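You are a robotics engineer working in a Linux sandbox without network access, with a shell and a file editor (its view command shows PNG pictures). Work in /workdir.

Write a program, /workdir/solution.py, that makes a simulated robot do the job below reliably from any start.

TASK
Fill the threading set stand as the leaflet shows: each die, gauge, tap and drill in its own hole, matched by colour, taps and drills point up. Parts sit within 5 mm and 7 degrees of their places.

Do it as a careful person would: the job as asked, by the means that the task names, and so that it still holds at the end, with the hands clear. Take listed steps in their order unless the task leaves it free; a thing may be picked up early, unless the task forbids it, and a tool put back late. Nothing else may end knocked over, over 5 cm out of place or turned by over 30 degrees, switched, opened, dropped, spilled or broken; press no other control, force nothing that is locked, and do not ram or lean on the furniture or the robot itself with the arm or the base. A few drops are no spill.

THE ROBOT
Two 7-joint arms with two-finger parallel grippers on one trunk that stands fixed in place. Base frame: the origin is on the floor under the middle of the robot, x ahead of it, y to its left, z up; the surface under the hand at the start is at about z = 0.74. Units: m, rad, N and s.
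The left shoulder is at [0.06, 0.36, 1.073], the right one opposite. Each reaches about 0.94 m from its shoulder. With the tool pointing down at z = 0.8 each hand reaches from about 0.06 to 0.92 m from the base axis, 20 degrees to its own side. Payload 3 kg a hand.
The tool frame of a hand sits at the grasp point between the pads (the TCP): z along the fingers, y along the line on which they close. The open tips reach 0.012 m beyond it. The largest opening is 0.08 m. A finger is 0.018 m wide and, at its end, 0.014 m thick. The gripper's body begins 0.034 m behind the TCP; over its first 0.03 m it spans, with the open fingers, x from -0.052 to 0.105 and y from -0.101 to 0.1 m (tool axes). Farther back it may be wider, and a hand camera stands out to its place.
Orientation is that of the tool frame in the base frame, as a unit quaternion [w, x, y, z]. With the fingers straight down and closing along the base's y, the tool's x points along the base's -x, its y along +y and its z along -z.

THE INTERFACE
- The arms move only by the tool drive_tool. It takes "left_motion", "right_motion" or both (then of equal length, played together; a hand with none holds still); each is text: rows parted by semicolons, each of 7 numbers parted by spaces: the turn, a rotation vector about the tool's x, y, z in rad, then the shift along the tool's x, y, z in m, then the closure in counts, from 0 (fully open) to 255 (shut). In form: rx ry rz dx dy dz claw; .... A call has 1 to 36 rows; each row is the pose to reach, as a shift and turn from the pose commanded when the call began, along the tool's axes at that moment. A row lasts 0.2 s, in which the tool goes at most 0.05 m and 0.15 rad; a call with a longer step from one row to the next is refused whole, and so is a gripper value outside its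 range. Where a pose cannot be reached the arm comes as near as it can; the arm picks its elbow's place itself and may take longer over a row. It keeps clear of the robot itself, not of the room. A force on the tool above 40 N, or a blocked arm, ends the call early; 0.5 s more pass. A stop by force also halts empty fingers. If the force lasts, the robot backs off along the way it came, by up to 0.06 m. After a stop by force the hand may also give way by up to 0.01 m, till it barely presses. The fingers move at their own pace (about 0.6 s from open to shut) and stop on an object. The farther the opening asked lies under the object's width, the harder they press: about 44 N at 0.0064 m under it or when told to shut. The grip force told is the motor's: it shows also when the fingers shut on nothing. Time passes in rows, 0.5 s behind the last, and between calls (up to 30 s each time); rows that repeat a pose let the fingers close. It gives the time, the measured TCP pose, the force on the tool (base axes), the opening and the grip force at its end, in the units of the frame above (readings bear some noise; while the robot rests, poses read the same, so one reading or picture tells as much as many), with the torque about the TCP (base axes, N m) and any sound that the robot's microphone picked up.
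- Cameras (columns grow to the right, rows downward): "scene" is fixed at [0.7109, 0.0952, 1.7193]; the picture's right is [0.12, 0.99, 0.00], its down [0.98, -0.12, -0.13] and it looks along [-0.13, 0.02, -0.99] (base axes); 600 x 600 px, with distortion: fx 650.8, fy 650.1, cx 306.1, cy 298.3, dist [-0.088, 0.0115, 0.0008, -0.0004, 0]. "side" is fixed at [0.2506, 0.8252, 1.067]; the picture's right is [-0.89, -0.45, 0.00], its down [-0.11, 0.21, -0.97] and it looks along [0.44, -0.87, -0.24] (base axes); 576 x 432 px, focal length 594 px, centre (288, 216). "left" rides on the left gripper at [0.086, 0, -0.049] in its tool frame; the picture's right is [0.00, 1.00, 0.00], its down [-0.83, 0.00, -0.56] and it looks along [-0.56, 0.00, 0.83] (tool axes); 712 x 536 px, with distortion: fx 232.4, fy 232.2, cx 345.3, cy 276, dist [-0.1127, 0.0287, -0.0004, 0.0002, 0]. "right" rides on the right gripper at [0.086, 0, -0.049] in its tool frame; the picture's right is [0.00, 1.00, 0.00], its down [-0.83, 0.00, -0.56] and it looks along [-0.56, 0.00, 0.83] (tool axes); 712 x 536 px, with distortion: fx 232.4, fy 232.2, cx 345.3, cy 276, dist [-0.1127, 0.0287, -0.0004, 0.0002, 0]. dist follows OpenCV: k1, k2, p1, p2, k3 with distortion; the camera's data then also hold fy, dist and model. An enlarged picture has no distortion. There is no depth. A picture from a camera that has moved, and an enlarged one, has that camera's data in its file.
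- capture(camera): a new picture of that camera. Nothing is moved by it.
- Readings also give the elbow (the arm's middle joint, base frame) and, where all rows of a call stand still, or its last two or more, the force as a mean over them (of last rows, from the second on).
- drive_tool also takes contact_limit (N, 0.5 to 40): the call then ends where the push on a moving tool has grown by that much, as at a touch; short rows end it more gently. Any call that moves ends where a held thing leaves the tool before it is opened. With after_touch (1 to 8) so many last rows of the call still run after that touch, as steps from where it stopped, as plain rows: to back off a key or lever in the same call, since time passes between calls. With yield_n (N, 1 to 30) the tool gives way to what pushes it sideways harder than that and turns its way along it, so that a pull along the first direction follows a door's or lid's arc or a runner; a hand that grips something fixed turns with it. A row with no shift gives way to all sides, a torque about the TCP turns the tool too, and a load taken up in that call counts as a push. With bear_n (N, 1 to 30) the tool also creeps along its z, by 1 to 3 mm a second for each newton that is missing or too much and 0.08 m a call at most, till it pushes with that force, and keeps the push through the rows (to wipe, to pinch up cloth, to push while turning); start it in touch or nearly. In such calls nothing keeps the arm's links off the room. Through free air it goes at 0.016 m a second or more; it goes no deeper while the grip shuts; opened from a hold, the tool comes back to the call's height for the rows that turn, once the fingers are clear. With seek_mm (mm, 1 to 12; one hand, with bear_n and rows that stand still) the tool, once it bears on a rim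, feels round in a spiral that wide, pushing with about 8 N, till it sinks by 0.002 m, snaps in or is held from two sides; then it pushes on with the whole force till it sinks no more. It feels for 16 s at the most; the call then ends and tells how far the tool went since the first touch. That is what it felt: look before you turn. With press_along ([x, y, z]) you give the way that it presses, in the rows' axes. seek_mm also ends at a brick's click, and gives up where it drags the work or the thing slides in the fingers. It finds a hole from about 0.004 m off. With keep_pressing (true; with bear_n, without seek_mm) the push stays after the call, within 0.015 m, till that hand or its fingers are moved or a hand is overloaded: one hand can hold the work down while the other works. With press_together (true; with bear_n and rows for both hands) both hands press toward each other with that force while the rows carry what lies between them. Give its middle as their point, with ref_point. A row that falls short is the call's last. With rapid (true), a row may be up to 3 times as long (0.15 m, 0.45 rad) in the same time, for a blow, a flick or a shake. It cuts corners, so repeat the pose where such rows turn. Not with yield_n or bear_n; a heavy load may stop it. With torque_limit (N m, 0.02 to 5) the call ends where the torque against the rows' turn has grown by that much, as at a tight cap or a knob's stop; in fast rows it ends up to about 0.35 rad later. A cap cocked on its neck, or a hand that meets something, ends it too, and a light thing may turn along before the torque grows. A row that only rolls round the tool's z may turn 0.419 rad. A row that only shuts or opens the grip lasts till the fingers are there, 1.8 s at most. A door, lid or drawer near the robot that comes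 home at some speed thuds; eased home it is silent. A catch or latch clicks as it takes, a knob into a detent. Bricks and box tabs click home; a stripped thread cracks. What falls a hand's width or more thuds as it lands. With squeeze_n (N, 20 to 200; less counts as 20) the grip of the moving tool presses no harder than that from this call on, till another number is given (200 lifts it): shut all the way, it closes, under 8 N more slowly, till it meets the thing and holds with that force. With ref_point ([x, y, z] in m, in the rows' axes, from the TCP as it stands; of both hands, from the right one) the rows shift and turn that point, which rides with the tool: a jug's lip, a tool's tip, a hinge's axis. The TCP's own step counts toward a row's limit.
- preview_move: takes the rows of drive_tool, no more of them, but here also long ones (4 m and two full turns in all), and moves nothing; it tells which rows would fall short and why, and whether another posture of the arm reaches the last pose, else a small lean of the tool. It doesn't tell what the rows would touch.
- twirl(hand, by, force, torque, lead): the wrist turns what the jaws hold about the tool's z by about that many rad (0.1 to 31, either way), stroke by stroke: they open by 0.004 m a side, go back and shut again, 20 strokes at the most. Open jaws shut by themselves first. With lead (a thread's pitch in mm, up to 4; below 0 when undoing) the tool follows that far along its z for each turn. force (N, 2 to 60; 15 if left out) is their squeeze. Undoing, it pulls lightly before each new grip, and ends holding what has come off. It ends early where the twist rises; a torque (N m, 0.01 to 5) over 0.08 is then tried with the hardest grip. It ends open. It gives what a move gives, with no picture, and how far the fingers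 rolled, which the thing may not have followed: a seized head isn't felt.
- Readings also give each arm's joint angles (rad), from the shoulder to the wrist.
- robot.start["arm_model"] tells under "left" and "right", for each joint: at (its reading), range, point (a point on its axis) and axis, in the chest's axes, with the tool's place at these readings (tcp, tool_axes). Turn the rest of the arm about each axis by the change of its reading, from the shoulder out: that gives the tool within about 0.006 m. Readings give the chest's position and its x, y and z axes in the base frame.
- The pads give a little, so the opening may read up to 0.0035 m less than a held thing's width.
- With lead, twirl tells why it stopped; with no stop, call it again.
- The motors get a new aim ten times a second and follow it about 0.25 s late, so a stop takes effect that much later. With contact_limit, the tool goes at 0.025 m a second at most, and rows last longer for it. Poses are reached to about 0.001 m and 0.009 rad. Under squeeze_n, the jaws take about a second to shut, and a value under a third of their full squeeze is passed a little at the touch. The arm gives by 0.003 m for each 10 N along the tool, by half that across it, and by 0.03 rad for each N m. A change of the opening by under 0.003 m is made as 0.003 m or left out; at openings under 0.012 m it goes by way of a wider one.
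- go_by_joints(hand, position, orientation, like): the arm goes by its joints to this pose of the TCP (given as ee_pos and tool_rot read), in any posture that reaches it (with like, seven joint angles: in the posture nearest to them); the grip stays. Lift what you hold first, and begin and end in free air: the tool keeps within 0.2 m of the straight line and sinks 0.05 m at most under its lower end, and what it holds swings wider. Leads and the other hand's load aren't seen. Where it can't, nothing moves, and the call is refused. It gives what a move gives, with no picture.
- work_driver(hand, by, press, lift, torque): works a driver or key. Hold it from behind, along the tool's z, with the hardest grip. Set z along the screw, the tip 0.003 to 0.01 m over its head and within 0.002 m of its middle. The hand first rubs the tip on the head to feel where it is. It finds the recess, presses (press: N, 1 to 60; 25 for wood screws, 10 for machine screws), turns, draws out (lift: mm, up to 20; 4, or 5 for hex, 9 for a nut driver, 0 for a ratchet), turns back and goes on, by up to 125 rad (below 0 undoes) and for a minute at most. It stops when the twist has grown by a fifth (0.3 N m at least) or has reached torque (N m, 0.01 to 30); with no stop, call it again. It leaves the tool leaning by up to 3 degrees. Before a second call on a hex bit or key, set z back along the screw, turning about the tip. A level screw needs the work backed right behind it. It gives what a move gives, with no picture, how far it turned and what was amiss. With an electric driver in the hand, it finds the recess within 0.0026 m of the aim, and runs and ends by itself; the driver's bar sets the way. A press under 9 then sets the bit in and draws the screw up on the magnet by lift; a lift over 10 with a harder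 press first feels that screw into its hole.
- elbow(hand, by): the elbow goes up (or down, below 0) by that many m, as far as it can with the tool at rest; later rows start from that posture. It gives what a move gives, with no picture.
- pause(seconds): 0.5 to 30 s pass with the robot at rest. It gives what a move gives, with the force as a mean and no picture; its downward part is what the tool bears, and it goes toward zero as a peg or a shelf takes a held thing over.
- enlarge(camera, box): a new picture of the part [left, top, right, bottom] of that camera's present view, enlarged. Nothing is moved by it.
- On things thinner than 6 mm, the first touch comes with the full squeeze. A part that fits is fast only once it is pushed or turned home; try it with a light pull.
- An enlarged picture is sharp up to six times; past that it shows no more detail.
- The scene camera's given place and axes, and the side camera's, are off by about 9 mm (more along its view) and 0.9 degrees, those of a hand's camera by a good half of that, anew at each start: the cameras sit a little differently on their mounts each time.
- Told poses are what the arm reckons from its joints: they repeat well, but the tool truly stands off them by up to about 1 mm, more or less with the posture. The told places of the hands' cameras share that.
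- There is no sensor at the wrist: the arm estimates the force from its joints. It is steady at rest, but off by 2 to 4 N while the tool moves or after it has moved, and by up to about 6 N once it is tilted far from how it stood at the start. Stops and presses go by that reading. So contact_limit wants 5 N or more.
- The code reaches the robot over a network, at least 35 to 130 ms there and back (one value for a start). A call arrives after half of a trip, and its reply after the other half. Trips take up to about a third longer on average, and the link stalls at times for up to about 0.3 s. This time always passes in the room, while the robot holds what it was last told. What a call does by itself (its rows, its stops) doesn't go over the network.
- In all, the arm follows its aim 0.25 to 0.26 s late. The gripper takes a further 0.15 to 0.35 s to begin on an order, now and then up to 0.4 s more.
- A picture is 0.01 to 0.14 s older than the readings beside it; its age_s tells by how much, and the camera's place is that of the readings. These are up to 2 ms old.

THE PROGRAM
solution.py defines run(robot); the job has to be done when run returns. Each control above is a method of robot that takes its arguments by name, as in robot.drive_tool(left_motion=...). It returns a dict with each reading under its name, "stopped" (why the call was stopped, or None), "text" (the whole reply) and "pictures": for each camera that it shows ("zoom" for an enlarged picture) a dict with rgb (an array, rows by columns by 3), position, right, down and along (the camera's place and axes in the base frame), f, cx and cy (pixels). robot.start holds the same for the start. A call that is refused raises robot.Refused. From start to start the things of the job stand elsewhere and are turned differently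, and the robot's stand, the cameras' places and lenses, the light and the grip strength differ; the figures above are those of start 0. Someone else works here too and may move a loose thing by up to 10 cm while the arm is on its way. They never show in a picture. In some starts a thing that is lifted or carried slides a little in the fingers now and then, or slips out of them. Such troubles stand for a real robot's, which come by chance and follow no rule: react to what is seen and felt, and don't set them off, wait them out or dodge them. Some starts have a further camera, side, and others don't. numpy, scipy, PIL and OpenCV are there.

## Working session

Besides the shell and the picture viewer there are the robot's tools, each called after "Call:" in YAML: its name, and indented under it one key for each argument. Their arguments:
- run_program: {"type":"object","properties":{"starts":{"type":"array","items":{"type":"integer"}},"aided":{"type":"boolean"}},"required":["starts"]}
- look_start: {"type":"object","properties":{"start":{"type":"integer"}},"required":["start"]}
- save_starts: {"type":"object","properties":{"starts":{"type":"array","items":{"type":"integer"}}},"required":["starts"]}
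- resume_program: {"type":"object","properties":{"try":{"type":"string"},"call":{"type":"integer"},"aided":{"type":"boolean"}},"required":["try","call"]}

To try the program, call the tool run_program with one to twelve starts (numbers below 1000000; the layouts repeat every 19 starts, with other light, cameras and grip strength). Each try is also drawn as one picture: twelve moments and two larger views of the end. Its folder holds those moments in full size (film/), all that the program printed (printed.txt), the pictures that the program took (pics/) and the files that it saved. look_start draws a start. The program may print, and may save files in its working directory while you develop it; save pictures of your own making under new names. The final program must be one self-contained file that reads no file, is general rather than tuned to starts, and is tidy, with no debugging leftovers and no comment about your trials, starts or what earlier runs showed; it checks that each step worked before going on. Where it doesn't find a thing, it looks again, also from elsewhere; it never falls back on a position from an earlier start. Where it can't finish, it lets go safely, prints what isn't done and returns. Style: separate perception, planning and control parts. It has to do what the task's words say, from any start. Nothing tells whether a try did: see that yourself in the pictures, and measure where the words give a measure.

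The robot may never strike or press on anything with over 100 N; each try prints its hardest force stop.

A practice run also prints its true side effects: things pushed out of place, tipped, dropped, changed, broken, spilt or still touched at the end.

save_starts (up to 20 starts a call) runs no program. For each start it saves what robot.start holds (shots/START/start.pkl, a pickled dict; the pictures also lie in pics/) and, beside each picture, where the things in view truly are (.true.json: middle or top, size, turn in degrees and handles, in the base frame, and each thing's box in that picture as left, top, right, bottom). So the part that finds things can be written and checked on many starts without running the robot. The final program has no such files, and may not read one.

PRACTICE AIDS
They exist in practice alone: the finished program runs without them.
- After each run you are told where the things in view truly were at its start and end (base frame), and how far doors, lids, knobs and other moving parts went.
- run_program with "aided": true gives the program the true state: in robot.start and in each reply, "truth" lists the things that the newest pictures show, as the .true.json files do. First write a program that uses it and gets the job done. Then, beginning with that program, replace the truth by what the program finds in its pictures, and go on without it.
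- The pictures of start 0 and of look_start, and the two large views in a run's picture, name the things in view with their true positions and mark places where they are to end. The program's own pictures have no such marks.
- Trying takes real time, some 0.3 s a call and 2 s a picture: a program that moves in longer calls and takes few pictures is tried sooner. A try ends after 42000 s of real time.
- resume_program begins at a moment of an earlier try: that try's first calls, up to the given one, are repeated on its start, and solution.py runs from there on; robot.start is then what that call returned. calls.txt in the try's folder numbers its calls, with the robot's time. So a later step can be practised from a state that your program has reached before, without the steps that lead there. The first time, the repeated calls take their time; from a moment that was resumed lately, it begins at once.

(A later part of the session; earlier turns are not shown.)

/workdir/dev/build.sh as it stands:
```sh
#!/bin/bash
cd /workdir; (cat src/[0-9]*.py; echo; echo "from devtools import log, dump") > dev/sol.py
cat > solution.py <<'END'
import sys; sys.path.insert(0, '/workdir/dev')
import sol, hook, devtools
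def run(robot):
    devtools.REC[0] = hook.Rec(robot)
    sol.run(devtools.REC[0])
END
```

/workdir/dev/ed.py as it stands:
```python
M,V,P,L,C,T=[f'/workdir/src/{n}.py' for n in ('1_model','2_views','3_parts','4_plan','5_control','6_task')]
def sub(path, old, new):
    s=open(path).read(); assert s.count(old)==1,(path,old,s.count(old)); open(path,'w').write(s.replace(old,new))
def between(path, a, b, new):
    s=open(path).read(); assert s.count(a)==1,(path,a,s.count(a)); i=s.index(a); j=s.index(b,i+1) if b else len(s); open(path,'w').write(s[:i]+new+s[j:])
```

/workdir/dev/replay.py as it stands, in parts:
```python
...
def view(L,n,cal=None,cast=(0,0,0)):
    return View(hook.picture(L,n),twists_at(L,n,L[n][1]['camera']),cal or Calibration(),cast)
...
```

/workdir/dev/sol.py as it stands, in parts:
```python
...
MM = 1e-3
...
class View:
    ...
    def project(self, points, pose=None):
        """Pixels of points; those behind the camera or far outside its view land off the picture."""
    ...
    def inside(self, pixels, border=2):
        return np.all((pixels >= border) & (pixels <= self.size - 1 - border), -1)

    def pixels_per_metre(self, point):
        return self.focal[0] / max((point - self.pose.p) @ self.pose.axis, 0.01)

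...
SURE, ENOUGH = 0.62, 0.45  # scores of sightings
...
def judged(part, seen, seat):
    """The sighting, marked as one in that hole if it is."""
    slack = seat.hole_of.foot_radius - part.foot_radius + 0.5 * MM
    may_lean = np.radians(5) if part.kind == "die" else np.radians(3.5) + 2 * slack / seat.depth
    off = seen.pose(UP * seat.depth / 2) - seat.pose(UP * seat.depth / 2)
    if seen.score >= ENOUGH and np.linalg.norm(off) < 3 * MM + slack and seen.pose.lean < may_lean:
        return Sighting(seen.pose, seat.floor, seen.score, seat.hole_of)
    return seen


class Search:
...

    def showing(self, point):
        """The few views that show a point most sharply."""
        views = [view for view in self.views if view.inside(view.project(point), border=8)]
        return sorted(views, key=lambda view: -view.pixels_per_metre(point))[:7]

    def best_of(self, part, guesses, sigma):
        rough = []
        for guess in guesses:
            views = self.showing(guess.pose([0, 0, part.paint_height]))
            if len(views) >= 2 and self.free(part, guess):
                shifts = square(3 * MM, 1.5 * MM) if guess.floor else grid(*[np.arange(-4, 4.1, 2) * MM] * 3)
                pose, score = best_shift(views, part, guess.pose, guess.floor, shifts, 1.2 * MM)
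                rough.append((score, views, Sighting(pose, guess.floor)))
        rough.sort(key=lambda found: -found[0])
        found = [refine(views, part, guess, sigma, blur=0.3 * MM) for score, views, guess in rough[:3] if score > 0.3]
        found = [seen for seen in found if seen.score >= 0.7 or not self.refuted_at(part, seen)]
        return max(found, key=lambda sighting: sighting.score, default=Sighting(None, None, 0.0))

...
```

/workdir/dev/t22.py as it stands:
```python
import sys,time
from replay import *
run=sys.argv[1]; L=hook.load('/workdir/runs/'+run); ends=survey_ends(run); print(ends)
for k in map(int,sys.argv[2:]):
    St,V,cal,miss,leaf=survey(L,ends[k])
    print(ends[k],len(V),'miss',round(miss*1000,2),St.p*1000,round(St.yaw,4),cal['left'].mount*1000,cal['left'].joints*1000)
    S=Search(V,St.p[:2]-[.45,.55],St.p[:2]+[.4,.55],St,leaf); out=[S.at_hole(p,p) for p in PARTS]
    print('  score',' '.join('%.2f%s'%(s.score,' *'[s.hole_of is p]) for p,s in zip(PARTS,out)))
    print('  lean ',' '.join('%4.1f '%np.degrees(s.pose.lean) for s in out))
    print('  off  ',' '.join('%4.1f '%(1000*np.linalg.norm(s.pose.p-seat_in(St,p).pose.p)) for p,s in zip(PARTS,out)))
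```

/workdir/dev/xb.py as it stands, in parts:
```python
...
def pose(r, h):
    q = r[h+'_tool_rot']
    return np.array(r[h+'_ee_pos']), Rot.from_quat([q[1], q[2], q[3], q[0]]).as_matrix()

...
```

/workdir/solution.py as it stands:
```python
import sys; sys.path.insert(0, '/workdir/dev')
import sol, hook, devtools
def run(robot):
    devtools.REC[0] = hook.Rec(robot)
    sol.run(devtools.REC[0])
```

View /workdir/v/a.png

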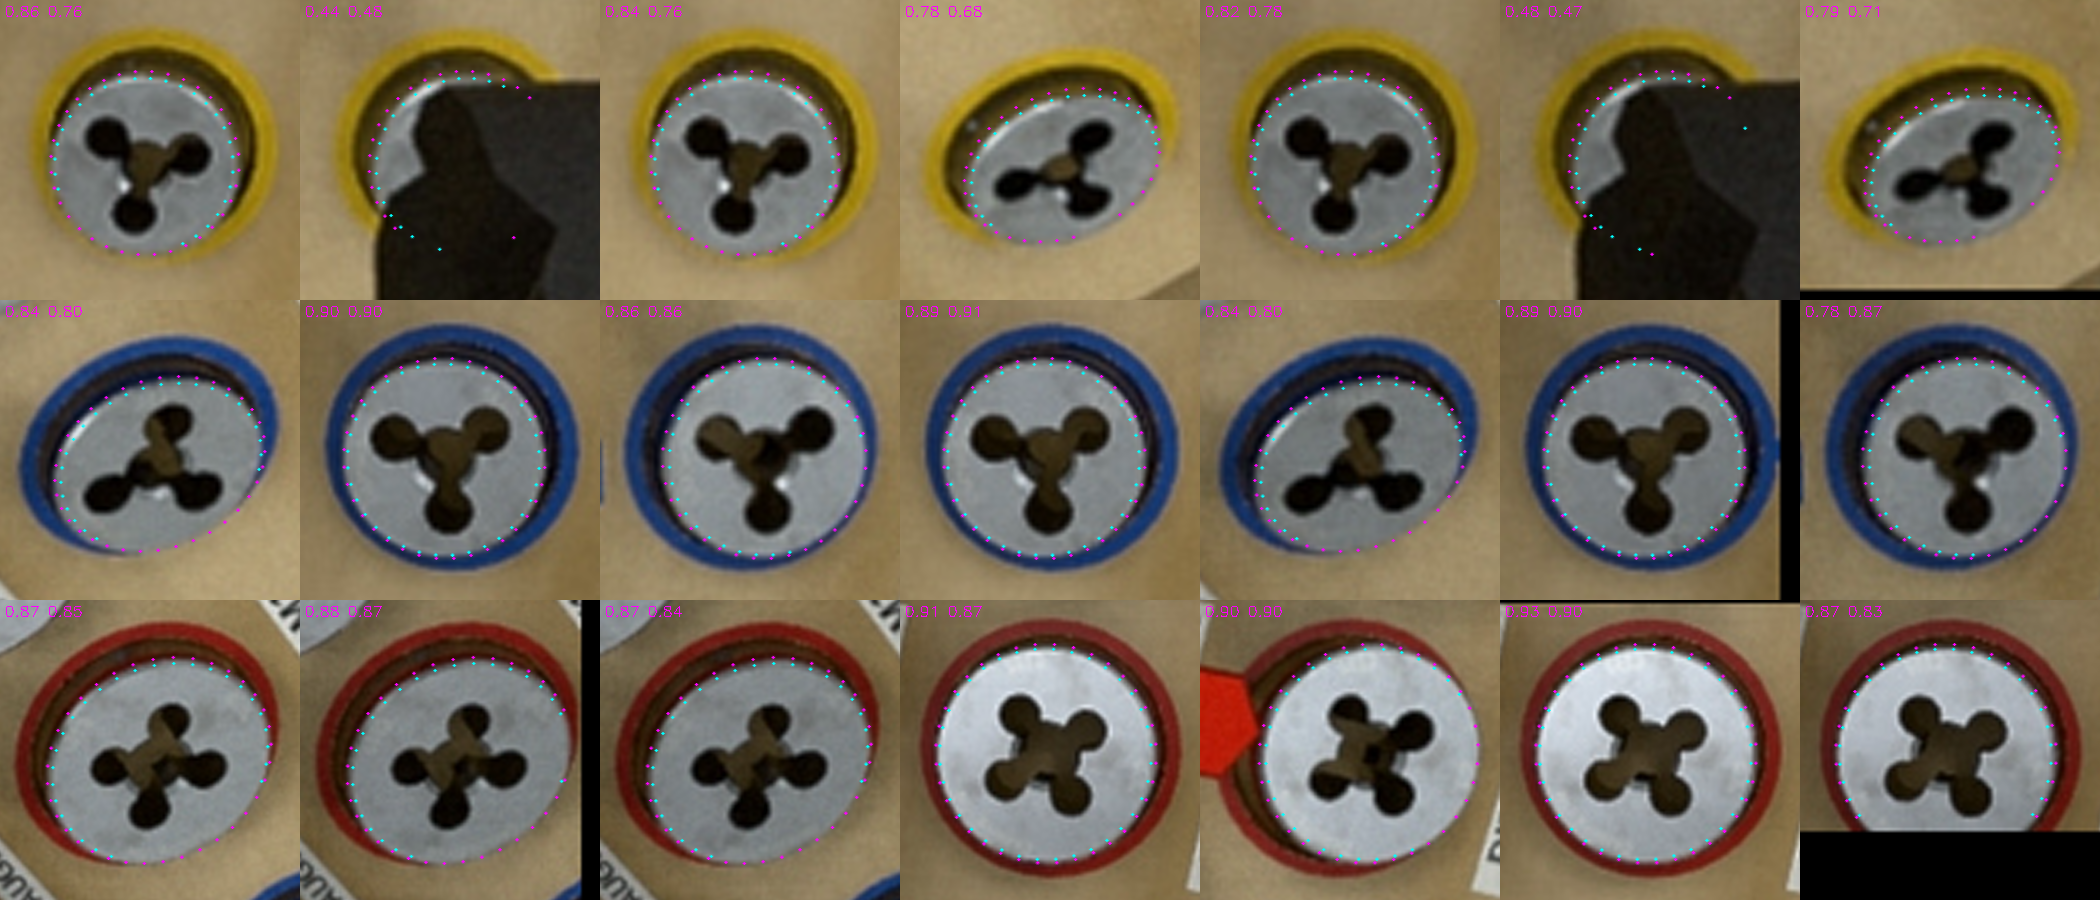

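```bash
cd /workdir/dev && cat > e6.py <<'EOF'
from ed import *
sub(P, '''may_lean = np.radians(5) if part.kind''', '''may_lean = np.radians(6) if part.kind''')
sub(P, '''    if seen.score >= ENOUGH and np.linalg.norm(off) < 3 * MM + slack and seen.pose.lean < may_lean:
''', '''    if seen.score >= ENOUGH and np.hypot(*off[:2]) < 3 * MM + slack and off[2] < 1.8 * MM and seen.pose.lean < may_lean:
''')
between(P, "    def showing(", "    def best_of(", '''    def showing(self, point):
        """The few views that show a point most sharply, each from a different place."""
        views = [view for view in self.views if view.inside(view.project(point), border=8)]
        views.sort(key=lambda view: view.inside(view.project(point), border=50))
        views = {tuple(view.told.p.round(3)): view for view in views}.values()
        return sorted(views, key=lambda view: -view.pixels_per_metre(point))[:6]

''')
EOF
python3 e6.py && bash build.sh && python3 t22.py 015_start1 0 3
```

```text
[76, 221, 548, 902]
76 42 miss 0.22 [631.15  14.58 776.6 ] 2.9059 [ 1.   -5.53 -1.83  1.76 -0.45 -4.22] [-0.6   1.28 -1.9  -1.85  7.36  0.31  0.12]
  score 0.10  0.23  0.11  0.16  0.13  0.10  0.11  0.15  0.38  0.14  0.19  0.17  0.28  0.14  0.14  0.11 
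  lean  11.5   0.0   7.5   0.0   2.3   2.3   2.3   2.3   0.3   2.1   2.1   2.1   2.1   2.1   2.1   2.1 
  off    2.5   1.0   3.8   1.4   1.2   0.4   1.1   0.8   3.2   1.2   1.0   1.0   1.0   1.0   1.5   1.2 
902 43 miss 0.3 [631.18  13.91 776.6 ] 2.9089 [ 0.01 -5.31 -2.07  1.96  1.93 -6.99] [-0.94  1.63 -0.64 -1.68  6.8  -0.08  0.64]
  score 0.81* 0.89* 0.90* 0.87* 0.98* 0.88* 0.94* 0.88* 0.64* 0.62* 0.70* 0.75* 0.75* 0.70* 0.66* 0.69*
  lean   2.1   2.4   2.0   1.9   0.7   0.7   0.9   0.6   2.5   1.4   0.6   0.3   1.9   0.0   0.1   0.0 
  off    0.9   0.5   0.3   0.5   0.7   1.6   1.0   0.8   1.6   1.3   0.9   0.7   1.1   0.4   0.2   0.4 
```

Call:
run_program:
  starts: [3,11,18]

```text
start 3: the program ran to its end; ended at 1166 s after 1384 calls; force stops 0; side effects: none; picture: runs/018_start3/film.png
truly, at the start (base frame, m): threading set stand middle [0.779, 0.131, 0.758], turned 87.0 degrees; yellow-banded round die middle [0.554, -0.094, 0.77], turned -95.0 degrees; thread plug gauge middle [0.767, 0.296, 0.779], turned -90.0 degrees; yellow-banded thread tap middle [0.725, -0.135, 0.78], turned -95.0 degrees; yellow-banded drill bit middle [0.883, 0.296, 0.798], turned -90.0 degrees; blue-banded round die middle [0.709, 0.322, 0.771], turned -90.0 degrees; thread plug gauge middle [0.667, -0.13, 0.781], turned -95.0 degrees; blue-banded thread tap middle [0.825, 0.348, 0.784], turned -90.0 degrees; blue-banded drill bit middle [0.787, -0.088, 0.802], turned -95.0 degrees; red-banded round die middle [0.651, 0.322, 0.773], turned -90.0 degrees; thread plug gauge middle [0.672, -0.078, 0.783], turned -95.0 degrees; red-banded thread tap middle [0.825, 0.296, 0.788], turned -90.0 degrees; red-banded drill bit middle [0.783, -0.14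, 0.81], turned -95.0 degrees; green-banded round die middle [0.612, -0.099, 0.775], turned -95.0 degrees; thread plug gauge middle [0.777, 0.426, 0.75], turned 8.0 degrees; green-banded thread tap middle [0.729, -0.083, 0.795], turned -95.0 degrees
truly, at the end (base frame, m): threading set stand middle [0.779, 0.131, 0.758], turned 87.0 degrees; yellow-banded round die middle [0.828, 0.041, 0.776], turned -160.0 degrees; thread plug gauge middle [0.777, 0.044, 0.789], turned -116.0 degrees; yellow-banded thread tap middle [0.739, 0.045, 0.79], turned -101.0 degrees; yellow-banded drill bit middle [0.702, 0.048, 0.808], turned 3.0 degrees; blue-banded round die middle [0.83, 0.099, 0.776], turned -180.0 degrees; thread plug gauge middle [0.78, 0.101, 0.791], turned -70.0 degrees; blue-banded thread tap middle [0.742, 0.104, 0.794], turned -55.0 degrees; blue-banded drill bit middle [0.705, 0.105, 0.812], turned -113.0 degrees; red-banded round die middle [0.833, 0.158, 0.778], turned 125.0 degrees; thread plug gauge middle [0.783, 0.16, 0.793], turned -1.0 degrees; red-banded thread tap middle [0.847, 0.324, 0.771], turned -39.0 degrees; red-banded drill bit middle [0.708, 0.164, 0.82], turned -113.0 degrees; green-banded round die middle [0.835, 0.215, 0.78], turned -14.0 degrees; thread plug gauge middle [0.786, 0.218, 0.795], turned -90.0 degrees; green-banded thread tap middle [0.748, 0.22, 0.805], turned 44.0 degrees
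green die: it could not be brought to its place
red tap: it did not go into the hole
Not in their holes: red tap

start 11: the program ran to its end; ended at 942 s after 1061 calls; force stops 0; side effects: none; picture: runs/018_start11/film.png
truly, at the start (base frame, m): threading set stand middle [0.761, -0.037, 0.758], turned -82.0 degrees; yellow-banded round die middle [0.623, -0.253, 0.77], turned -101.0 degrees; thread plug gauge middle [0.759, 0.137, 0.779], turned -91.0 degrees; yellow-banded thread tap middle [0.788, -0.313, 0.78], turned -101.0 degrees; yellow-banded drill bit middle [0.875, 0.134, 0.798], turned -91.0 degrees; blue-banded round die middle [0.701, 0.164, 0.771], turned -91.0 degrees; thread plug gauge middle [0.731, -0.302, 0.781], turned -101.0 degrees; blue-banded thread tap middle [0.818, 0.187, 0.784], turned -91.0 degrees; blue-banded drill bit middle [0.855, -0.274, 0.802], turned -101.0 degrees; red-banded round die middle [0.643, 0.165, 0.773], turned -91.0 degrees; thread plug gauge middle [0.741, -0.251, 0.783], turned -101.0 degrees; red-banded thread tap middle [0.817, 0.135, 0.788], turned -91.0 degrees; red-banded drill bit middle [0.845, -0.325, 0.81], turned -101.0 degrees; green-banded round die middle [0.679, -0.265, 0.775], turned -101.0 degrees; thread plug gauge middle [0.744, 0.25, 0.779], turned -123.0 degrees; green-banded thread tap middle [0.798, -0.262, 0.795], turned -101.0 degrees
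truly, at the end (base frame, m): threading set stand middle [0.761, -0.037, 0.758], turned -82.0 degrees; yellow-banded round die middle [0.698, 0.042, 0.776], turned -72.0 degrees; thread plug gauge middle [0.747, 0.048, 0.789], turned -131.0 degrees; yellow-banded thread tap middle [0.785, 0.054, 0.79], turned -70.0 degrees; yellow-banded drill bit middle [0.821, 0.059, 0.808], turned -128.0 degrees; blue-banded round die middle [0.706, -0.017, 0.776], turned -106.0 degrees; thread plug gauge middle [0.755, -0.009, 0.791], turned -110.0 degrees; blue-banded thread tap middle [0.792, -0.004, 0.794], turned -55.0 degrees; blue-banded drill bit middle [0.829, 0.001, 0.812], turned -5.0 degrees; red-banded round die middle [0.713, -0.073, 0.778], turned -131.0 degrees; thread plug gauge middle [0.764, -0.067, 0.793], turned -115.0 degrees; red-banded thread tap middle [0.8, -0.061, 0.798], turned -81.0 degrees; red-banded drill bit middle [0.837, -0.056, 0.82], turned -120.0 degrees; green-banded round die middle [0.721, -0.131, 0.78], turned 179.0 degrees; thread plug gauge middle [0.767, -0.101, 0.786], turned -138.0 degrees; green-banded thread tap middle [0.809, -0.119, 0.805], turned -26.0 degrees
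green drill: it is not where it was seen
green drill: the stand is not where it was
Not in their holes: yellow die, green gauge, green drill

start 18: the program ran to its end; ended at 1145 s after 1226 calls; force stops 0; side effects: none; picture: runs/018_start18/film.png
truly, at the start (base frame, m): threading set stand middle [0.789, 0.063, 0.758], turned -102.0 degrees; yellow-banded round die middle [0.612, -0.148, 0.77], turned -93.0 degrees; thread plug gauge middle [0.762, 0.239, 0.779], turned -90.0 degrees; yellow-banded thread tap middle [0.785, -0.183, 0.78], turned -93.0 degrees; yellow-banded drill bit middle [0.878, 0.238, 0.798], turned -90.0 degrees; blue-banded round die middle [0.704, 0.265, 0.771], turned -90.0 degrees; thread plug gauge middle [0.727, -0.18, 0.781], turned -93.0 degrees; blue-banded thread tap middle [0.82, 0.291, 0.784], turned -90.0 degrees; blue-banded drill bit middle [0.845, -0.134, 0.802], turned -93.0 degrees; red-banded round die middle [0.646, 0.266, 0.773], turned -90.0 degrees; thread plug gauge middle [0.73, -0.128, 0.783], turned -93.0 degrees; red-banded thread tap middle [0.82, 0.239, 0.788], turned -90.0 degrees; red-banded drill bit middle [0.843, -0.186, 0.81], turned -93.0 degrees; green-banded round die middle [0.67, -0.151, 0.775], turned -93.0 degrees; thread plug gauge middle [0.777, 0.351, 0.779], turned -14.0 degrees; green-banded thread tap middle [0.788, -0.131, 0.795], turned -93.0 degrees
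truly, at the end (base frame, m): threading set stand middle [0.789, 0.063, 0.758], turned -102.0 degrees; yellow-banded round die middle [0.757, 0.159, 0.776], turned -113.0 degrees; thread plug gauge middle [0.805, 0.149, 0.789], turned -75.0 degrees; yellow-banded thread tap middle [0.842, 0.141, 0.79], turned -145.0 degrees; yellow-banded drill bit middle [0.878, 0.133, 0.808], turned -75.0 degrees; blue-banded round die middle [0.744, 0.102, 0.776], turned -140.0 degrees; thread plug gauge middle [0.793, 0.092, 0.791], turned -128.0 degrees; blue-banded thread tap middle [0.83, 0.084, 0.794], turned -73.0 degrees; blue-banded drill bit middle [0.866, 0.076, 0.812], turned -116.0 degrees; red-banded round die middle [0.681, 0.184, 0.747], turned -102.0 degrees; thread plug gauge middle [0.782, 0.035, 0.793], turned -40.0 degrees; red-banded thread tap middle [0.818, 0.027, 0.798], turned -109.0 degrees; red-banded drill bit middle [0.854, 0.019, 0.82], turned -125.0 degrees; green-banded round die middle [0.721, -0.011, 0.78], turned 177.0 degrees; thread plug gauge middle [0.769, -0.021, 0.795], turned -10.0 degrees; green-banded thread tap middle [0.806, -0.03, 0.805], turned -29.0 degrees
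red die: it is no longer in the fingers
blue drill: the arm was stopped on its way
Not in their holes: yellow die, red die
```

```bash
cd /workdir && cat > dev/sl.sh <<'EOF'
#!/bin/bash
# short log: sl.sh RUN
grep -vE "^\[[0-9]+ [0-9]+s\] (  off|mount|hover 0\.[7-9]|grasp 0\.0[0-9]* 0\.[6-9]|placed 0\.[7-9])" /workdir/runs/$1/dev.txt | grep -vE "high \([0-9. ]*\) \[" | cut -c1-${2:-130}
EOF
chmod +x dev/sl.sh; dev/sl.sh 018_start3
```

```text
[77 79s] found 0.94 0.94 0.92 0.94 0.99 0.83 0.96 0.89 0.72 0.76 0.76 0.75 0.87 0.78 0.81 0.86
[77 79s]   at green gauge [781.7  386.33 751.82] [-0.13  0.99 -0.01] 0.0
[80 92s] leg red die left 0.9 tilt 10 
[104 116s] sunk red die 3.1 [-1.2 -0.6  0.3]
[109 119s] leg green die left 1.4 tilt 20 
[130 141s] RINGS 3 [-0.03  0.48  0.35  0.55 -0.96  1.65]
[133 145s] stand_in left 6
[135 147s] stand_in scene 5
[138 151s] STAND MOVED [-0.15  0.16  0.    0.    0.   -0.07]
[150 163s] RINGS 3 [ 0.14  0.2   0.22  0.85 -1.02  1.72]
[153 166s] stand_in left 6
[155 169s] stand_in scene 5
[158 173s] STAND MOVED [-0.32 -0.08  0.    0.    0.   -0.36]
[170 184s] RINGS 3 [ 0.03  0.2   0.23  1.94 -1.77  1.75]
[173 188s] stand_in left 6
[175 191s] stand_in scene 5
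[178 195s] STAND MOVED [-0.1  -0.12  0.    0.    0.   -0.1 ]
[190 206s] RINGS 3 [ 0.09  0.38  0.02  1.46 -1.39  1.37]
[193 209s] stand_in left 6
[195 212s] stand_in scene 5
[198 216s] STAND MOVED [-0.2  -0.03  0.    0.    0.   -0.49]
[210 226s] RINGS 3 [ 0.37 -0.07  0.12  1.29 -1.59  1.55]
[213 230s] stand_in left 5
[215 232s] stand_in scene 5
[218 236s] STAND MOVED [-0.19 -0.12  0.    0.    0.   -0.33]
[228 249s] TROUBLE green die it could not be brought to its place
[303 310s] found 0.93 0.92 0.87* 0.93 0.99 0.87 0.95 0.90 0.81 0.72 0.77 0.79 0.86 0.78 0.81 0.86
[306 314s] leg green die left 1.7 tilt -20 
[330 343s] sunk green die 2.9 [-1.5  0.1 -0.9]
[335 347s] leg yellow die left 1.7 tilt 30 
[359 374s] sunk yellow die 1.9 [-1.9 -0.5 -1.2]
[364 379s] leg blue die left 1.7 tilt -20 
[388 407s] sunk blue die 1.1 [-1.2  0.7 -0.4]
[392 417s] NO WAY green gauge
[393 419s] leg yellow gauge left 0.7 tilt 10 
[420 451s] sunk yellow gauge 19.9 [0.  0.8 0. ]
[424 458s] NO WAY green gauge
[429 464s] leg red gauge left 1.3 tilt 0 
[457 496s] sunk red gauge 18.8 [-0.6  0.5 -0.3]
[461 501s] NO WAY green gauge
[462 503s] leg blue gauge left 1.2 tilt 10 
[489 534s] sunk blue gauge 19.6 [-1.8  0.1  0.1]
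[493 539s] NO WAY green gauge
[494 548s] leg blue tap left 1.4 tilt -10 
[521 576s] sunk blue tap 22.6 [-0.6 -0.1  1. ]
[525 583s] NO WAY green gauge
[529 592s] leg yellow tap right 2.2 tilt -10 
[556 619s] sunk yellow tap 21.7 [-0.7  0.6  1.5]
[560 625s] NO WAY green gauge
[564 630s] leg red tap left 0.8 tilt 0 
[568 633s] leg red tap left 0.5 tilt 0 
[581 647s] high (0.83 0.84 0.1) WIDE 0.87 SLID [  12.11   -0.33   -9.67   -1.35 -121.15   -0.16]
[599 665s] sunk red tap 10.1 [0.  0.1 0.1]
[609 675s] sunk red tap 6.0 [0.4 1.5 0. ]
[619 685s] sunk red tap 6.5 [-0.3  0.7 -0.3]
[629 695s] sunk red tap 6.3 [ 0.4  0.  -0.7]
[639 706s] sunk red tap 6.1 [-0.7  1.2 -0.7]
[649 715s] sunk red tap 6.1 [-0.9  0.7  0.3]
[659 724s] sunk red tap 6.5 [0.2 0.3 0.4]
[669 734s] sunk red tap 6.8 [-0.9  1.3 -0.6]
[679 744s] sunk red tap 6.5 [-0.5 -0.1  0. ]
[689 754s] sunk red tap 6.3 [-0.6 -0.2 -0.2]
[699 763s] sunk red tap 6.7 [-0.3  0.5  0.4]
[705 770s] high (0.92 0.92 0.8) SLID [-1.58 -0.03  0.47 -0.05 26.19 -0.  ]
[719 781s] sunk red tap 7.4 [-0.3  0.1  0.3]
[729 790s] sunk red tap 5.9 [-1.   0.4  1. ]
[739 799s] sunk red tap 5.6 [-1.6 -0.7  0.7]
[749 807s] sunk red tap 5.9 [-0.1  0.6  0.1]
[759 815s] sunk red tap 6.2 [-1.4  0.6  0.5]
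[769 823s] sunk red tap 5.9 [-1.5  1.1  0.1]
[779 831s] sunk red tap 6.1 [-0.6  1.  -0.1]
[789 839s] sunk red tap 5.9 [-0.3  0.1 -0.6]
[799 848s] sunk red tap 6.0 [ 0.1 -0.1 -1.4]
[809 856s] sunk red tap 6.1 [-0.6  0.3 -1.1]
[819 864s] sunk red tap 6.2 [0.1 0.7 0.3]
[822 869s] TROUBLE red tap it did not go into the hole
[895 931s] found 0.82* 0.86* 0.86* 0.82* 0.98* 0.71* 0.90* 0.90 0.62* 0.66* 0.71 0.80 0.86 0.74 0.82 0.82
[906 948s] found 0.82* 0.86* 0.86* 0.82* 0.98* 0.71* 0.90* 0.90 0.62* 0.66* 0.74 0.80 0.86 0.74 0.82 0.82
[906 948s]   at red tap [820.63 287.75 771.3 ] [0.57 0.82 0.01] 0.0
[906 950s] NO WAY red tap
[907 952s] leg green tap left 1.1 tilt 10 
[936 985s] sunk green tap 24.5 [ 0.4 -0.1  0.8]
[941 992s] leg green gauge left 14.6 tilt 0 VIA [0.71 0.71 0.  ]
[954 1006s] high (0.92 0.93 1.6) SLID [ -0.28  -0.02  -1.44 -10.32 -21.26  48.74]
[965 1016s] leg green gauge left 6.6 tilt 45 VIA [0. 0. 1.]
[994 1046s] leg green gauge left 1.3 tilt 1 
[1021 1075s] sunk green gauge 18.6 [ 0.2 -0.5  1. ]
[1025 1080s] NO WAY red tap
[1029 1092s] leg red drill right 1.8 tilt -20 
[1056 1120s] sunk red drill 21.1 [-1.8 -1.9  0.7]
[1060 1128s] NO WAY red tap
[1061 1133s] leg blue drill right 0.9 tilt -10 
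[1064 1135s] hover 0.66 [ 0.13 -0.32 -0.01  0.03 -0.32  0.  ]
[1088 1160s] sunk blue drill 22.2 [-1.4 -1.5  2.2]
[1092 1167s] NO WAY red tap
[1096 1173s] leg green drill left 1.3 tilt -20 
[1123 1200s] sunk green drill 21.2 [ 0.1 -0.4 -0.3]
[1127 1207s] NO WAY red tap
[1128 1208s] leg yellow drill left 1.1 tilt 20 
[1156 1238s] sunk yellow drill 22.6 [ 1.  -1.1 -0.3]
[1160 1245s] NO WAY red tap
[1232 1308s] found 0.82* 0.86* 0.86* 0.81* 0.97* 0.67* 0.91* 0.93* 0.64* 0.67* 0.76 0.64* 0.77* 0.72* 0.78* 0.77*
[1232 1309s] NO WAY red tap
[1308 1376s] found 0.83* 0.86* 0.86* 0.81* 0.97* 0.68* 0.90* 0.92* 0.64* 0.68* 0.75 0.65* 0.76* 0.71* 0.78* 0.77*
[1308 1377s] NO WAY red tap
[1382 1440s] found 0.83* 0.88* 0.86* 0.81* 0.97* 0.66* 0.87* 0.93* 0.63* 0.65* 0.76 0.64* 0.75* 0.71* 0.78* 0.77*
```

View /workdir/runs/018_start3/film.png

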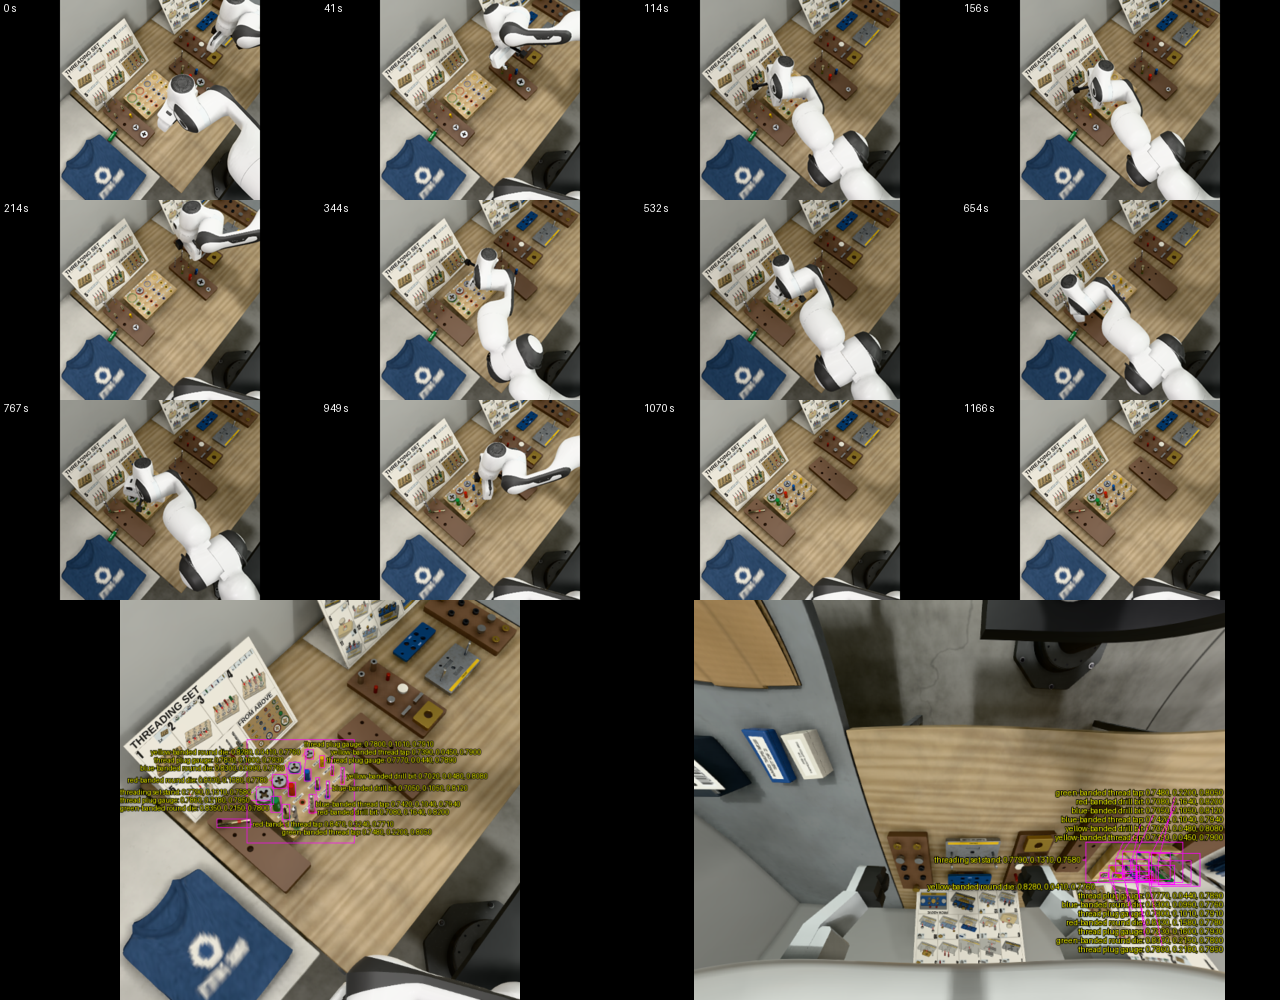

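```bash
cd /workdir && dev/sl.sh 018_start11; echo; dev/sl.sh 018_start18
```

```text
[77 72s] found 0.86 0.86 0.92 0.92 0.99 0.86 0.95 0.93 0.72 0.76 0.74 0.75 0.81 0.73 0.78 0.81
[80 84s] leg red die left 0.9 tilt 10 
[104 105s] sunk red die 2.1 [ 2.2 -0.5  0.6]
[109 108s] leg blue die left 0.3 tilt 0 
[133 132s] sunk blue die 3.3 [1.5 2.7 1.6]
[141 139s] leg green die right 0.2 tilt 0 
[165 163s] sunk green die 4.0 [-0.3  1.4  0.1]
[170 167s] leg yellow die right 0.1 tilt 0 
[193 194s] sunk yellow die 2.1 [ 0.2  0.  -0.3]
[201 209s] leg yellow gauge left 0.5 tilt 0 
[205 213s] leg yellow gauge left 0.5 tilt 0 
[232 243s] sunk yellow gauge 19.4 [ 1.7 -0.3  1.6]
[237 247s] leg green gauge left 5.1 tilt 40 
[240 250s] hover 0.69 [  0.07  -0.36  -0.07  -1.22  -0.83 -29.81]
[250 262s] high (0.68 0.66 0.3) WIDE 0.83 SLID [  21.06   -0.14    0.01   -2.05 -266.95    3.92]
[268 280s] sunk green gauge 3.5 [3.1 0.2 1.2]
[278 291s] sunk green gauge 14.3 [ 1.6 -0.3  1.6]
[288 303s] sunk green gauge 15.5 [ 1.9 -0.5  1.6]
[298 314s] sunk green gauge 14.4 [ 1.6 -0.1  0.5]
[302 318s] placed 0.52 [ -1.45  -0.86   0.1  -41.19  49.08]
[307 323s] leg blue gauge right 1.3 tilt -10 
[311 327s] leg blue gauge right 1.4 tilt 0 
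[338 363s] sunk blue gauge 19.8 [-2.6  0.6 -0.5]
[343 367s] leg red gauge right 0.6 tilt 10 
[370 401s] sunk red gauge 20.0 [-0.9 -1.4  0. ]
[375 412s] leg green tap right 1.1 tilt 20 
[378 414s] hover 0.46 [ 0.03 -0.29 -0.    0.1   0.02  0.  ]
[402 440s] sunk green tap 21.9 [-1.1  1.   0.9]
[407 445s] leg yellow tap right 3.2 tilt -30 
[435 477s] sunk yellow tap 0.6 [-0.7  2.2  0.2]
[445 488s] sunk yellow tap 22.7 [-0.3  4.2  1. ]
[453 499s] leg blue tap left 1.9 tilt -20 
[480 530s] sunk blue tap 21.5 [1.2 0.7 1.6]
[485 535s] leg red tap left 2.8 tilt -30 
[512 563s] sunk red tap 22.1 [ 2.2 -1.2  1. ]
[520 578s] leg blue drill right 2.5 tilt -30 
[533 594s] high (0.70 0.70 0.7) WIDE 0.72 [ 0.74 -0.3  -0.36 -3.61 -7.75 -0.  ]
[547 608s] sunk blue drill 23.6 [-0.4  0.6  1.6]
[551 613s] placed 0.66 [  0.88   0.33   0.02  18.05 -24.98]
[552 614s] leg red drill right 1.5 tilt -20 
[555 616s] hover 0.65 [ 0.12 -0.14  0.03  0.01  0.38 -0.  ]
[579 643s] sunk red drill 22.6 [-0.6 -0.3  0.2]
[587 654s] leg green drill left 5.3 tilt -50 
[590 657s] hover 0.0 [-0.28  0.61 -0.01 -0.21  0.3   0.  ]
[590 657s] TROUBLE green drill it is not where it was seen
[669 720s] found 0.87 0.91* 0.91* 0.88* 0.97* 0.64* 0.81* 0.82 0.67* 0.63* 0.64* 0.66* 0.84 0.70* 0.68* 0.83
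[669 720s]   at green gauge [727.15 -58.14 782.42] [ 0.68 -0.73  0.06] 0.0
[669 721s] NO WAY yellow die
[669 722s] NO WAY green gauge
[672 729s] leg green drill left 5.3 tilt -50 
[683 744s] RINGS 0 [0. 0. 0. 0. 0. 0.]
[686 748s] stand_in left 0
[688 751s] stand_in scene 4
[691 755s] stand_in left 1
[693 757s] stand_in scene 0
[696 761s] stand_in left 0
[698 763s] stand_in scene 0
[699 764s] STOPPED left [ -3.41  -0.98 -31.57  -1.56   2.49  -4.01] None
[703 776s] TROUBLE green drill the stand is not where it was
[782 841s] found 0.90 0.91* 0.91* 0.89* 0.97* 0.63* 0.81* 0.87 0.65* 0.65* 0.66* 0.67* 0.84 0.70* 0.66* 0.70
[791 856s] found 0.90 0.91* 0.91* 0.89* 0.97* 0.63* 0.81* 0.87 0.65* 0.65* 0.66* 0.67* 0.84 0.70* 0.66* 0.86
[791 856s]   at green drill [ 838.73 -115.09  779.25] [0.93 0.28 0.24] 0.0
[791 857s] NO WAY green drill
[794 863s] leg yellow drill left 1.9 tilt -30 
[807 876s] high (0.83 0.83 0.3) WIDE 0.83 [ 0.35 -0.08 -0.17 -0.97 -3.32 -0.  ]
[821 892s] sunk yellow drill 24.5 [0.5 1.8 1.1]
[825 900s] NO WAY yellow die
[825 902s] NO WAY green gauge
[825 903s] NO WAY green drill
[904 968s] found 0.91* 0.91* 0.91* 0.87* 0.93* 0.66* 0.81* 0.88 0.63* 0.65* 0.65* 0.67* 0.77* 0.68* 0.65* 0.81
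[904 970s] NO WAY green gauge
[904 971s] NO WAY green drill
[981 1036s] found 0.92* 0.90* 0.91* 0.88* 0.94* 0.67* 0.80* 0.92 0.63* 0.67* 0.66* 0.69* 0.73* 0.71* 0.69* 0.80
[981 1038s] NO WAY green gauge
[981 1039s] NO WAY green drill
[1059 1100s] found 0.88 0.91* 0.90* 0.89* 0.98* 0.63* 0.81* 0.88 0.64* 0.65* 0.66* 0.67* 0.75* 0.68* 0.67* 0.80

[75 71s] found 0.93 0.60 0.92 0.92 0.99 0.78 0.94 0.93 0.71 0.69 0.74 0.71 0.82 0.76 0.80 0.83
[84 87s] found 0.93 0.60 0.92 0.92 0.99 0.78 0.94 0.93 0.71 0.69 0.74 0.71 0.82 0.76 0.80 0.83
[150 143s] found 0.93 0.91 0.92 0.92 0.99 0.78 0.94 0.93 0.71 0.69 0.74 0.71 0.82 0.76 0.80 0.83
[153 151s] leg blue die left 0.6 tilt 0 
[176 173s] sunk blue die 2.3 [-0.8  0.2  2.2]
[181 176s] leg red die left 0.0 tilt 0 
[191 187s] STOPPED left [-30.33  80.22  -0.15  -7.92  -1.43 101.39] stopped in row 6 (left hand): the held thing left the tool; th
[191 187s] TROUBLE red die it is no longer in the fingers
[268 246s] found 0.92 0.87 0.87 0.92 0.98 0.76 0.95 0.89 0.71 0.76 0.76 0.70 0.83 0.74 0.80 0.83
[268 246s]   at red die [680.74 184.79 740.2 ] [-0. -0.  1.] 0.74
[268 250s] NO WAY blue die
[268 250s] NO WAY red die
[269 253s] leg green die right 0.1 tilt 0 
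[293 281s] sunk green die 4.3 [-0.7 -0.5 -0.8]
[297 285s] NO WAY blue die
[297 286s] NO WAY red die
[300 289s] leg yellow die left 0.4 tilt 0 
[324 316s] sunk yellow die 2.4 [-0.4  1.4  0.5]
[328 320s] NO WAY blue die
[328 321s] NO WAY red die
[332 332s] leg red gauge right 2.0 tilt 20 
[360 364s] sunk red gauge 0.9 [ 1.6 -0.3 -0.5]
[370 375s] sunk red gauge 20.9 [ 0.9 -1.3 -0.1]
[374 379s] NO WAY blue die
[374 379s] NO WAY red die
[378 386s] leg blue gauge left 3.0 tilt -31 
[392 401s] high (0.93 0.93 1.1) SLID [  2.19  -0.06   0.21   1.17 -17.82  -2.41]
[406 416s] sunk blue gauge 19.9 [-1.3 -1.1  1.5]
[410 420s] NO WAY blue die
[410 421s] NO WAY red die
[414 427s] leg yellow gauge left 0.7 tilt 10 
[442 460s] sunk yellow gauge 16.2 [-1.7 -0.3  1.1]
[446 464s] NO WAY blue die
[446 464s] NO WAY red die
[447 465s] leg green gauge left 4.0 tilt -20 
[474 494s] sunk green gauge 18.8 [-1.8 -0.9  0.6]
[478 498s] NO WAY blue die
[478 499s] NO WAY red die
[482 513s] leg yellow tap right 13.7 tilt -20 VIA red tap
[509 544s] sunk yellow tap 23.0 [ 0.2 -1.8  0. ]
[513 550s] NO WAY blue die
[513 551s] NO WAY red die
[517 562s] leg yellow tap left 3.3 tilt 23 
[545 588s] sunk yellow tap 22.6 [-1.6 -0.3 -0.2]
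[549 595s] NO WAY blue die
[549 595s] NO WAY red die
[550 599s] leg blue tap left 1.9 tilt -20 
[578 625s] sunk blue tap 1.2 [-1.3 -0.9 -2.4]
[588 633s] sunk blue tap 2.0 [-2.2 -0.3 -1.2]
[598 645s] sunk blue tap 21.6 [-1.2 -0.2 -0.4]
[602 651s] NO WAY blue die
[602 651s] NO WAY red die
[603 653s] leg red tap left 1.9 tilt 20 
[617 669s] high (0.79 0.80 0.2) WIDE 0.82 [ 0.2   0.   -0.1  -4.67 -4.43  0.  ]
[631 685s] sunk red tap 21.1 [-1.5  0.4 -0.3]
[635 692s] NO WAY blue die
[635 692s] NO WAY red die
[639 698s] leg green tap right 1.1 tilt 20 
[642 701s] hover 0.63 [ 0.96 -0.55  0.    0.09 -0.19  0.  ]
[666 725s] sunk green tap 22.1 [ 0.1 -1.2 -0.6]
[670 731s] NO WAY blue die
[670 731s] NO WAY red die
[671 741s] leg blue drill right 11.1 tilt -30 VIA red drill
[685 755s] high (0.71 0.72 0.9) WIDE 0.77 SLID [  16.76    0.79   -7.42    9.79 -182.34    2.03]
[686 757s] STOPPED right [ -1.05  -1.08  -0.19  27.01 -61.71   4.31] None
[691 762s] high (0.82 0.85 1.1) SLID [-9.99 -0.92  7.67 -8.   95.69  0.  ]
[695 764s] high (0.79 0.79 0.9) SLID [-3.17 -0.31  1.81 -3.48 36.76  0.  ]
[709 775s] sunk blue drill 0.6 [ 1.1 -1.2  0. ]
[719 782s] sunk blue drill 0.8 [ 0.2 -2.3 -0.3]
[729 790s] sunk blue drill 0.7 [ 0.4 -1.9  0.1]
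[739 799s] sunk blue drill 21.9 [ 0.4 -1.6 -0.1]
[740 801s] TROUBLE blue drill the arm was stopped on its way
[819 858s] found 0.86* 0.89 0.88 0.91* 0.96* 0.71* 0.84* 0.86* 0.63* 0.58* 0.64* 0.64* 0.83 0.77 0.81 0.82
[820 862s] leg blue drill right 13.7 tilt -50 VIA [1. 0. 0.]
[843 884s] NO WAY blue die
[843 885s] NO WAY red die
[843 891s] NO WAY blue drill
[844 893s] leg red drill right 3.0 tilt -40 
[857 908s] high (0.75 0.76 0.8) WIDE 0.76 [ 0.48  0.76 -0.35  5.58 -4.92  0.  ]
[871 925s] sunk red drill 23.1 [ 0.1  0.3 -0.9]
[875 932s] NO WAY blue die
[875 932s] NO WAY red die
[875 935s] NO WAY blue drill
[879 941s] leg green drill left 2.8 tilt -40 
[892 955s] RINGS 1 [ 0.67  0.38  0.27 -0.09  0.25 -3.64]
[895 959s] stand_in left 0
[897 961s] stand_in scene 5
[900 965s] stand_in left 2
[902 968s] stand_in scene 5
[905 971s] stand_in left 0
[907 974s] STAND MOVED [-0.29 -0.11  0.    0.    0.    0.18]
[925 992s] sunk green drill 19.8 [-2.6 -1.4 -0.4]
[929 999s] NO WAY blue die
[929 999s] NO WAY red die
[929 1000s] NO WAY blue drill
[930 1001s] leg yellow drill left 2.0 tilt -30 
[943 1014s] high (0.88 0.88 0.9) SLID [  1.21  -0.87  -0.66  -2.6  -11.05   0.  ]
[957 1028s] sunk yellow drill 24.2 [-2.4 -0.2 -0.7]
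[961 1035s] NO WAY blue die
[961 1035s] NO WAY red die
[961 1036s] NO WAY blue drill
[1037 1091s] found 0.84 0.86 0.88 0.91* 0.96* 0.73* 0.88* 0.86* 0.65* 0.59* 0.64* 0.63* 0.75* 0.82 0.72* 0.67*
[1037 1092s] NO WAY yellow die
[1037 1093s] NO WAY blue die
[1037 1093s] NO WAY red die
[1040 1098s] leg blue drill left 1.6 tilt 45 
[1068 1127s] sunk blue drill 22.4 [-3.1  0.1 -0.9]
[1072 1135s] NO WAY yellow die
[1072 1135s] NO WAY blue die
[1072 1135s] NO WAY red die
[1148 1193s] found 0.87* 0.87 0.88 0.91* 0.96* 0.72* 0.87* 0.87* 0.62* 0.56* 0.63* 0.64* 0.74* 0.67* 0.72* 0.65*
[1148 1194s] NO WAY blue die
[1148 1194s] NO WAY red die
[1224 1255s] found 0.85 0.85* 0.88 0.89* 0.96* 0.64* 0.83* 0.83* 0.62* 0.58* 0.63* 0.63* 0.74* 0.68* 0.72* 0.64*
```

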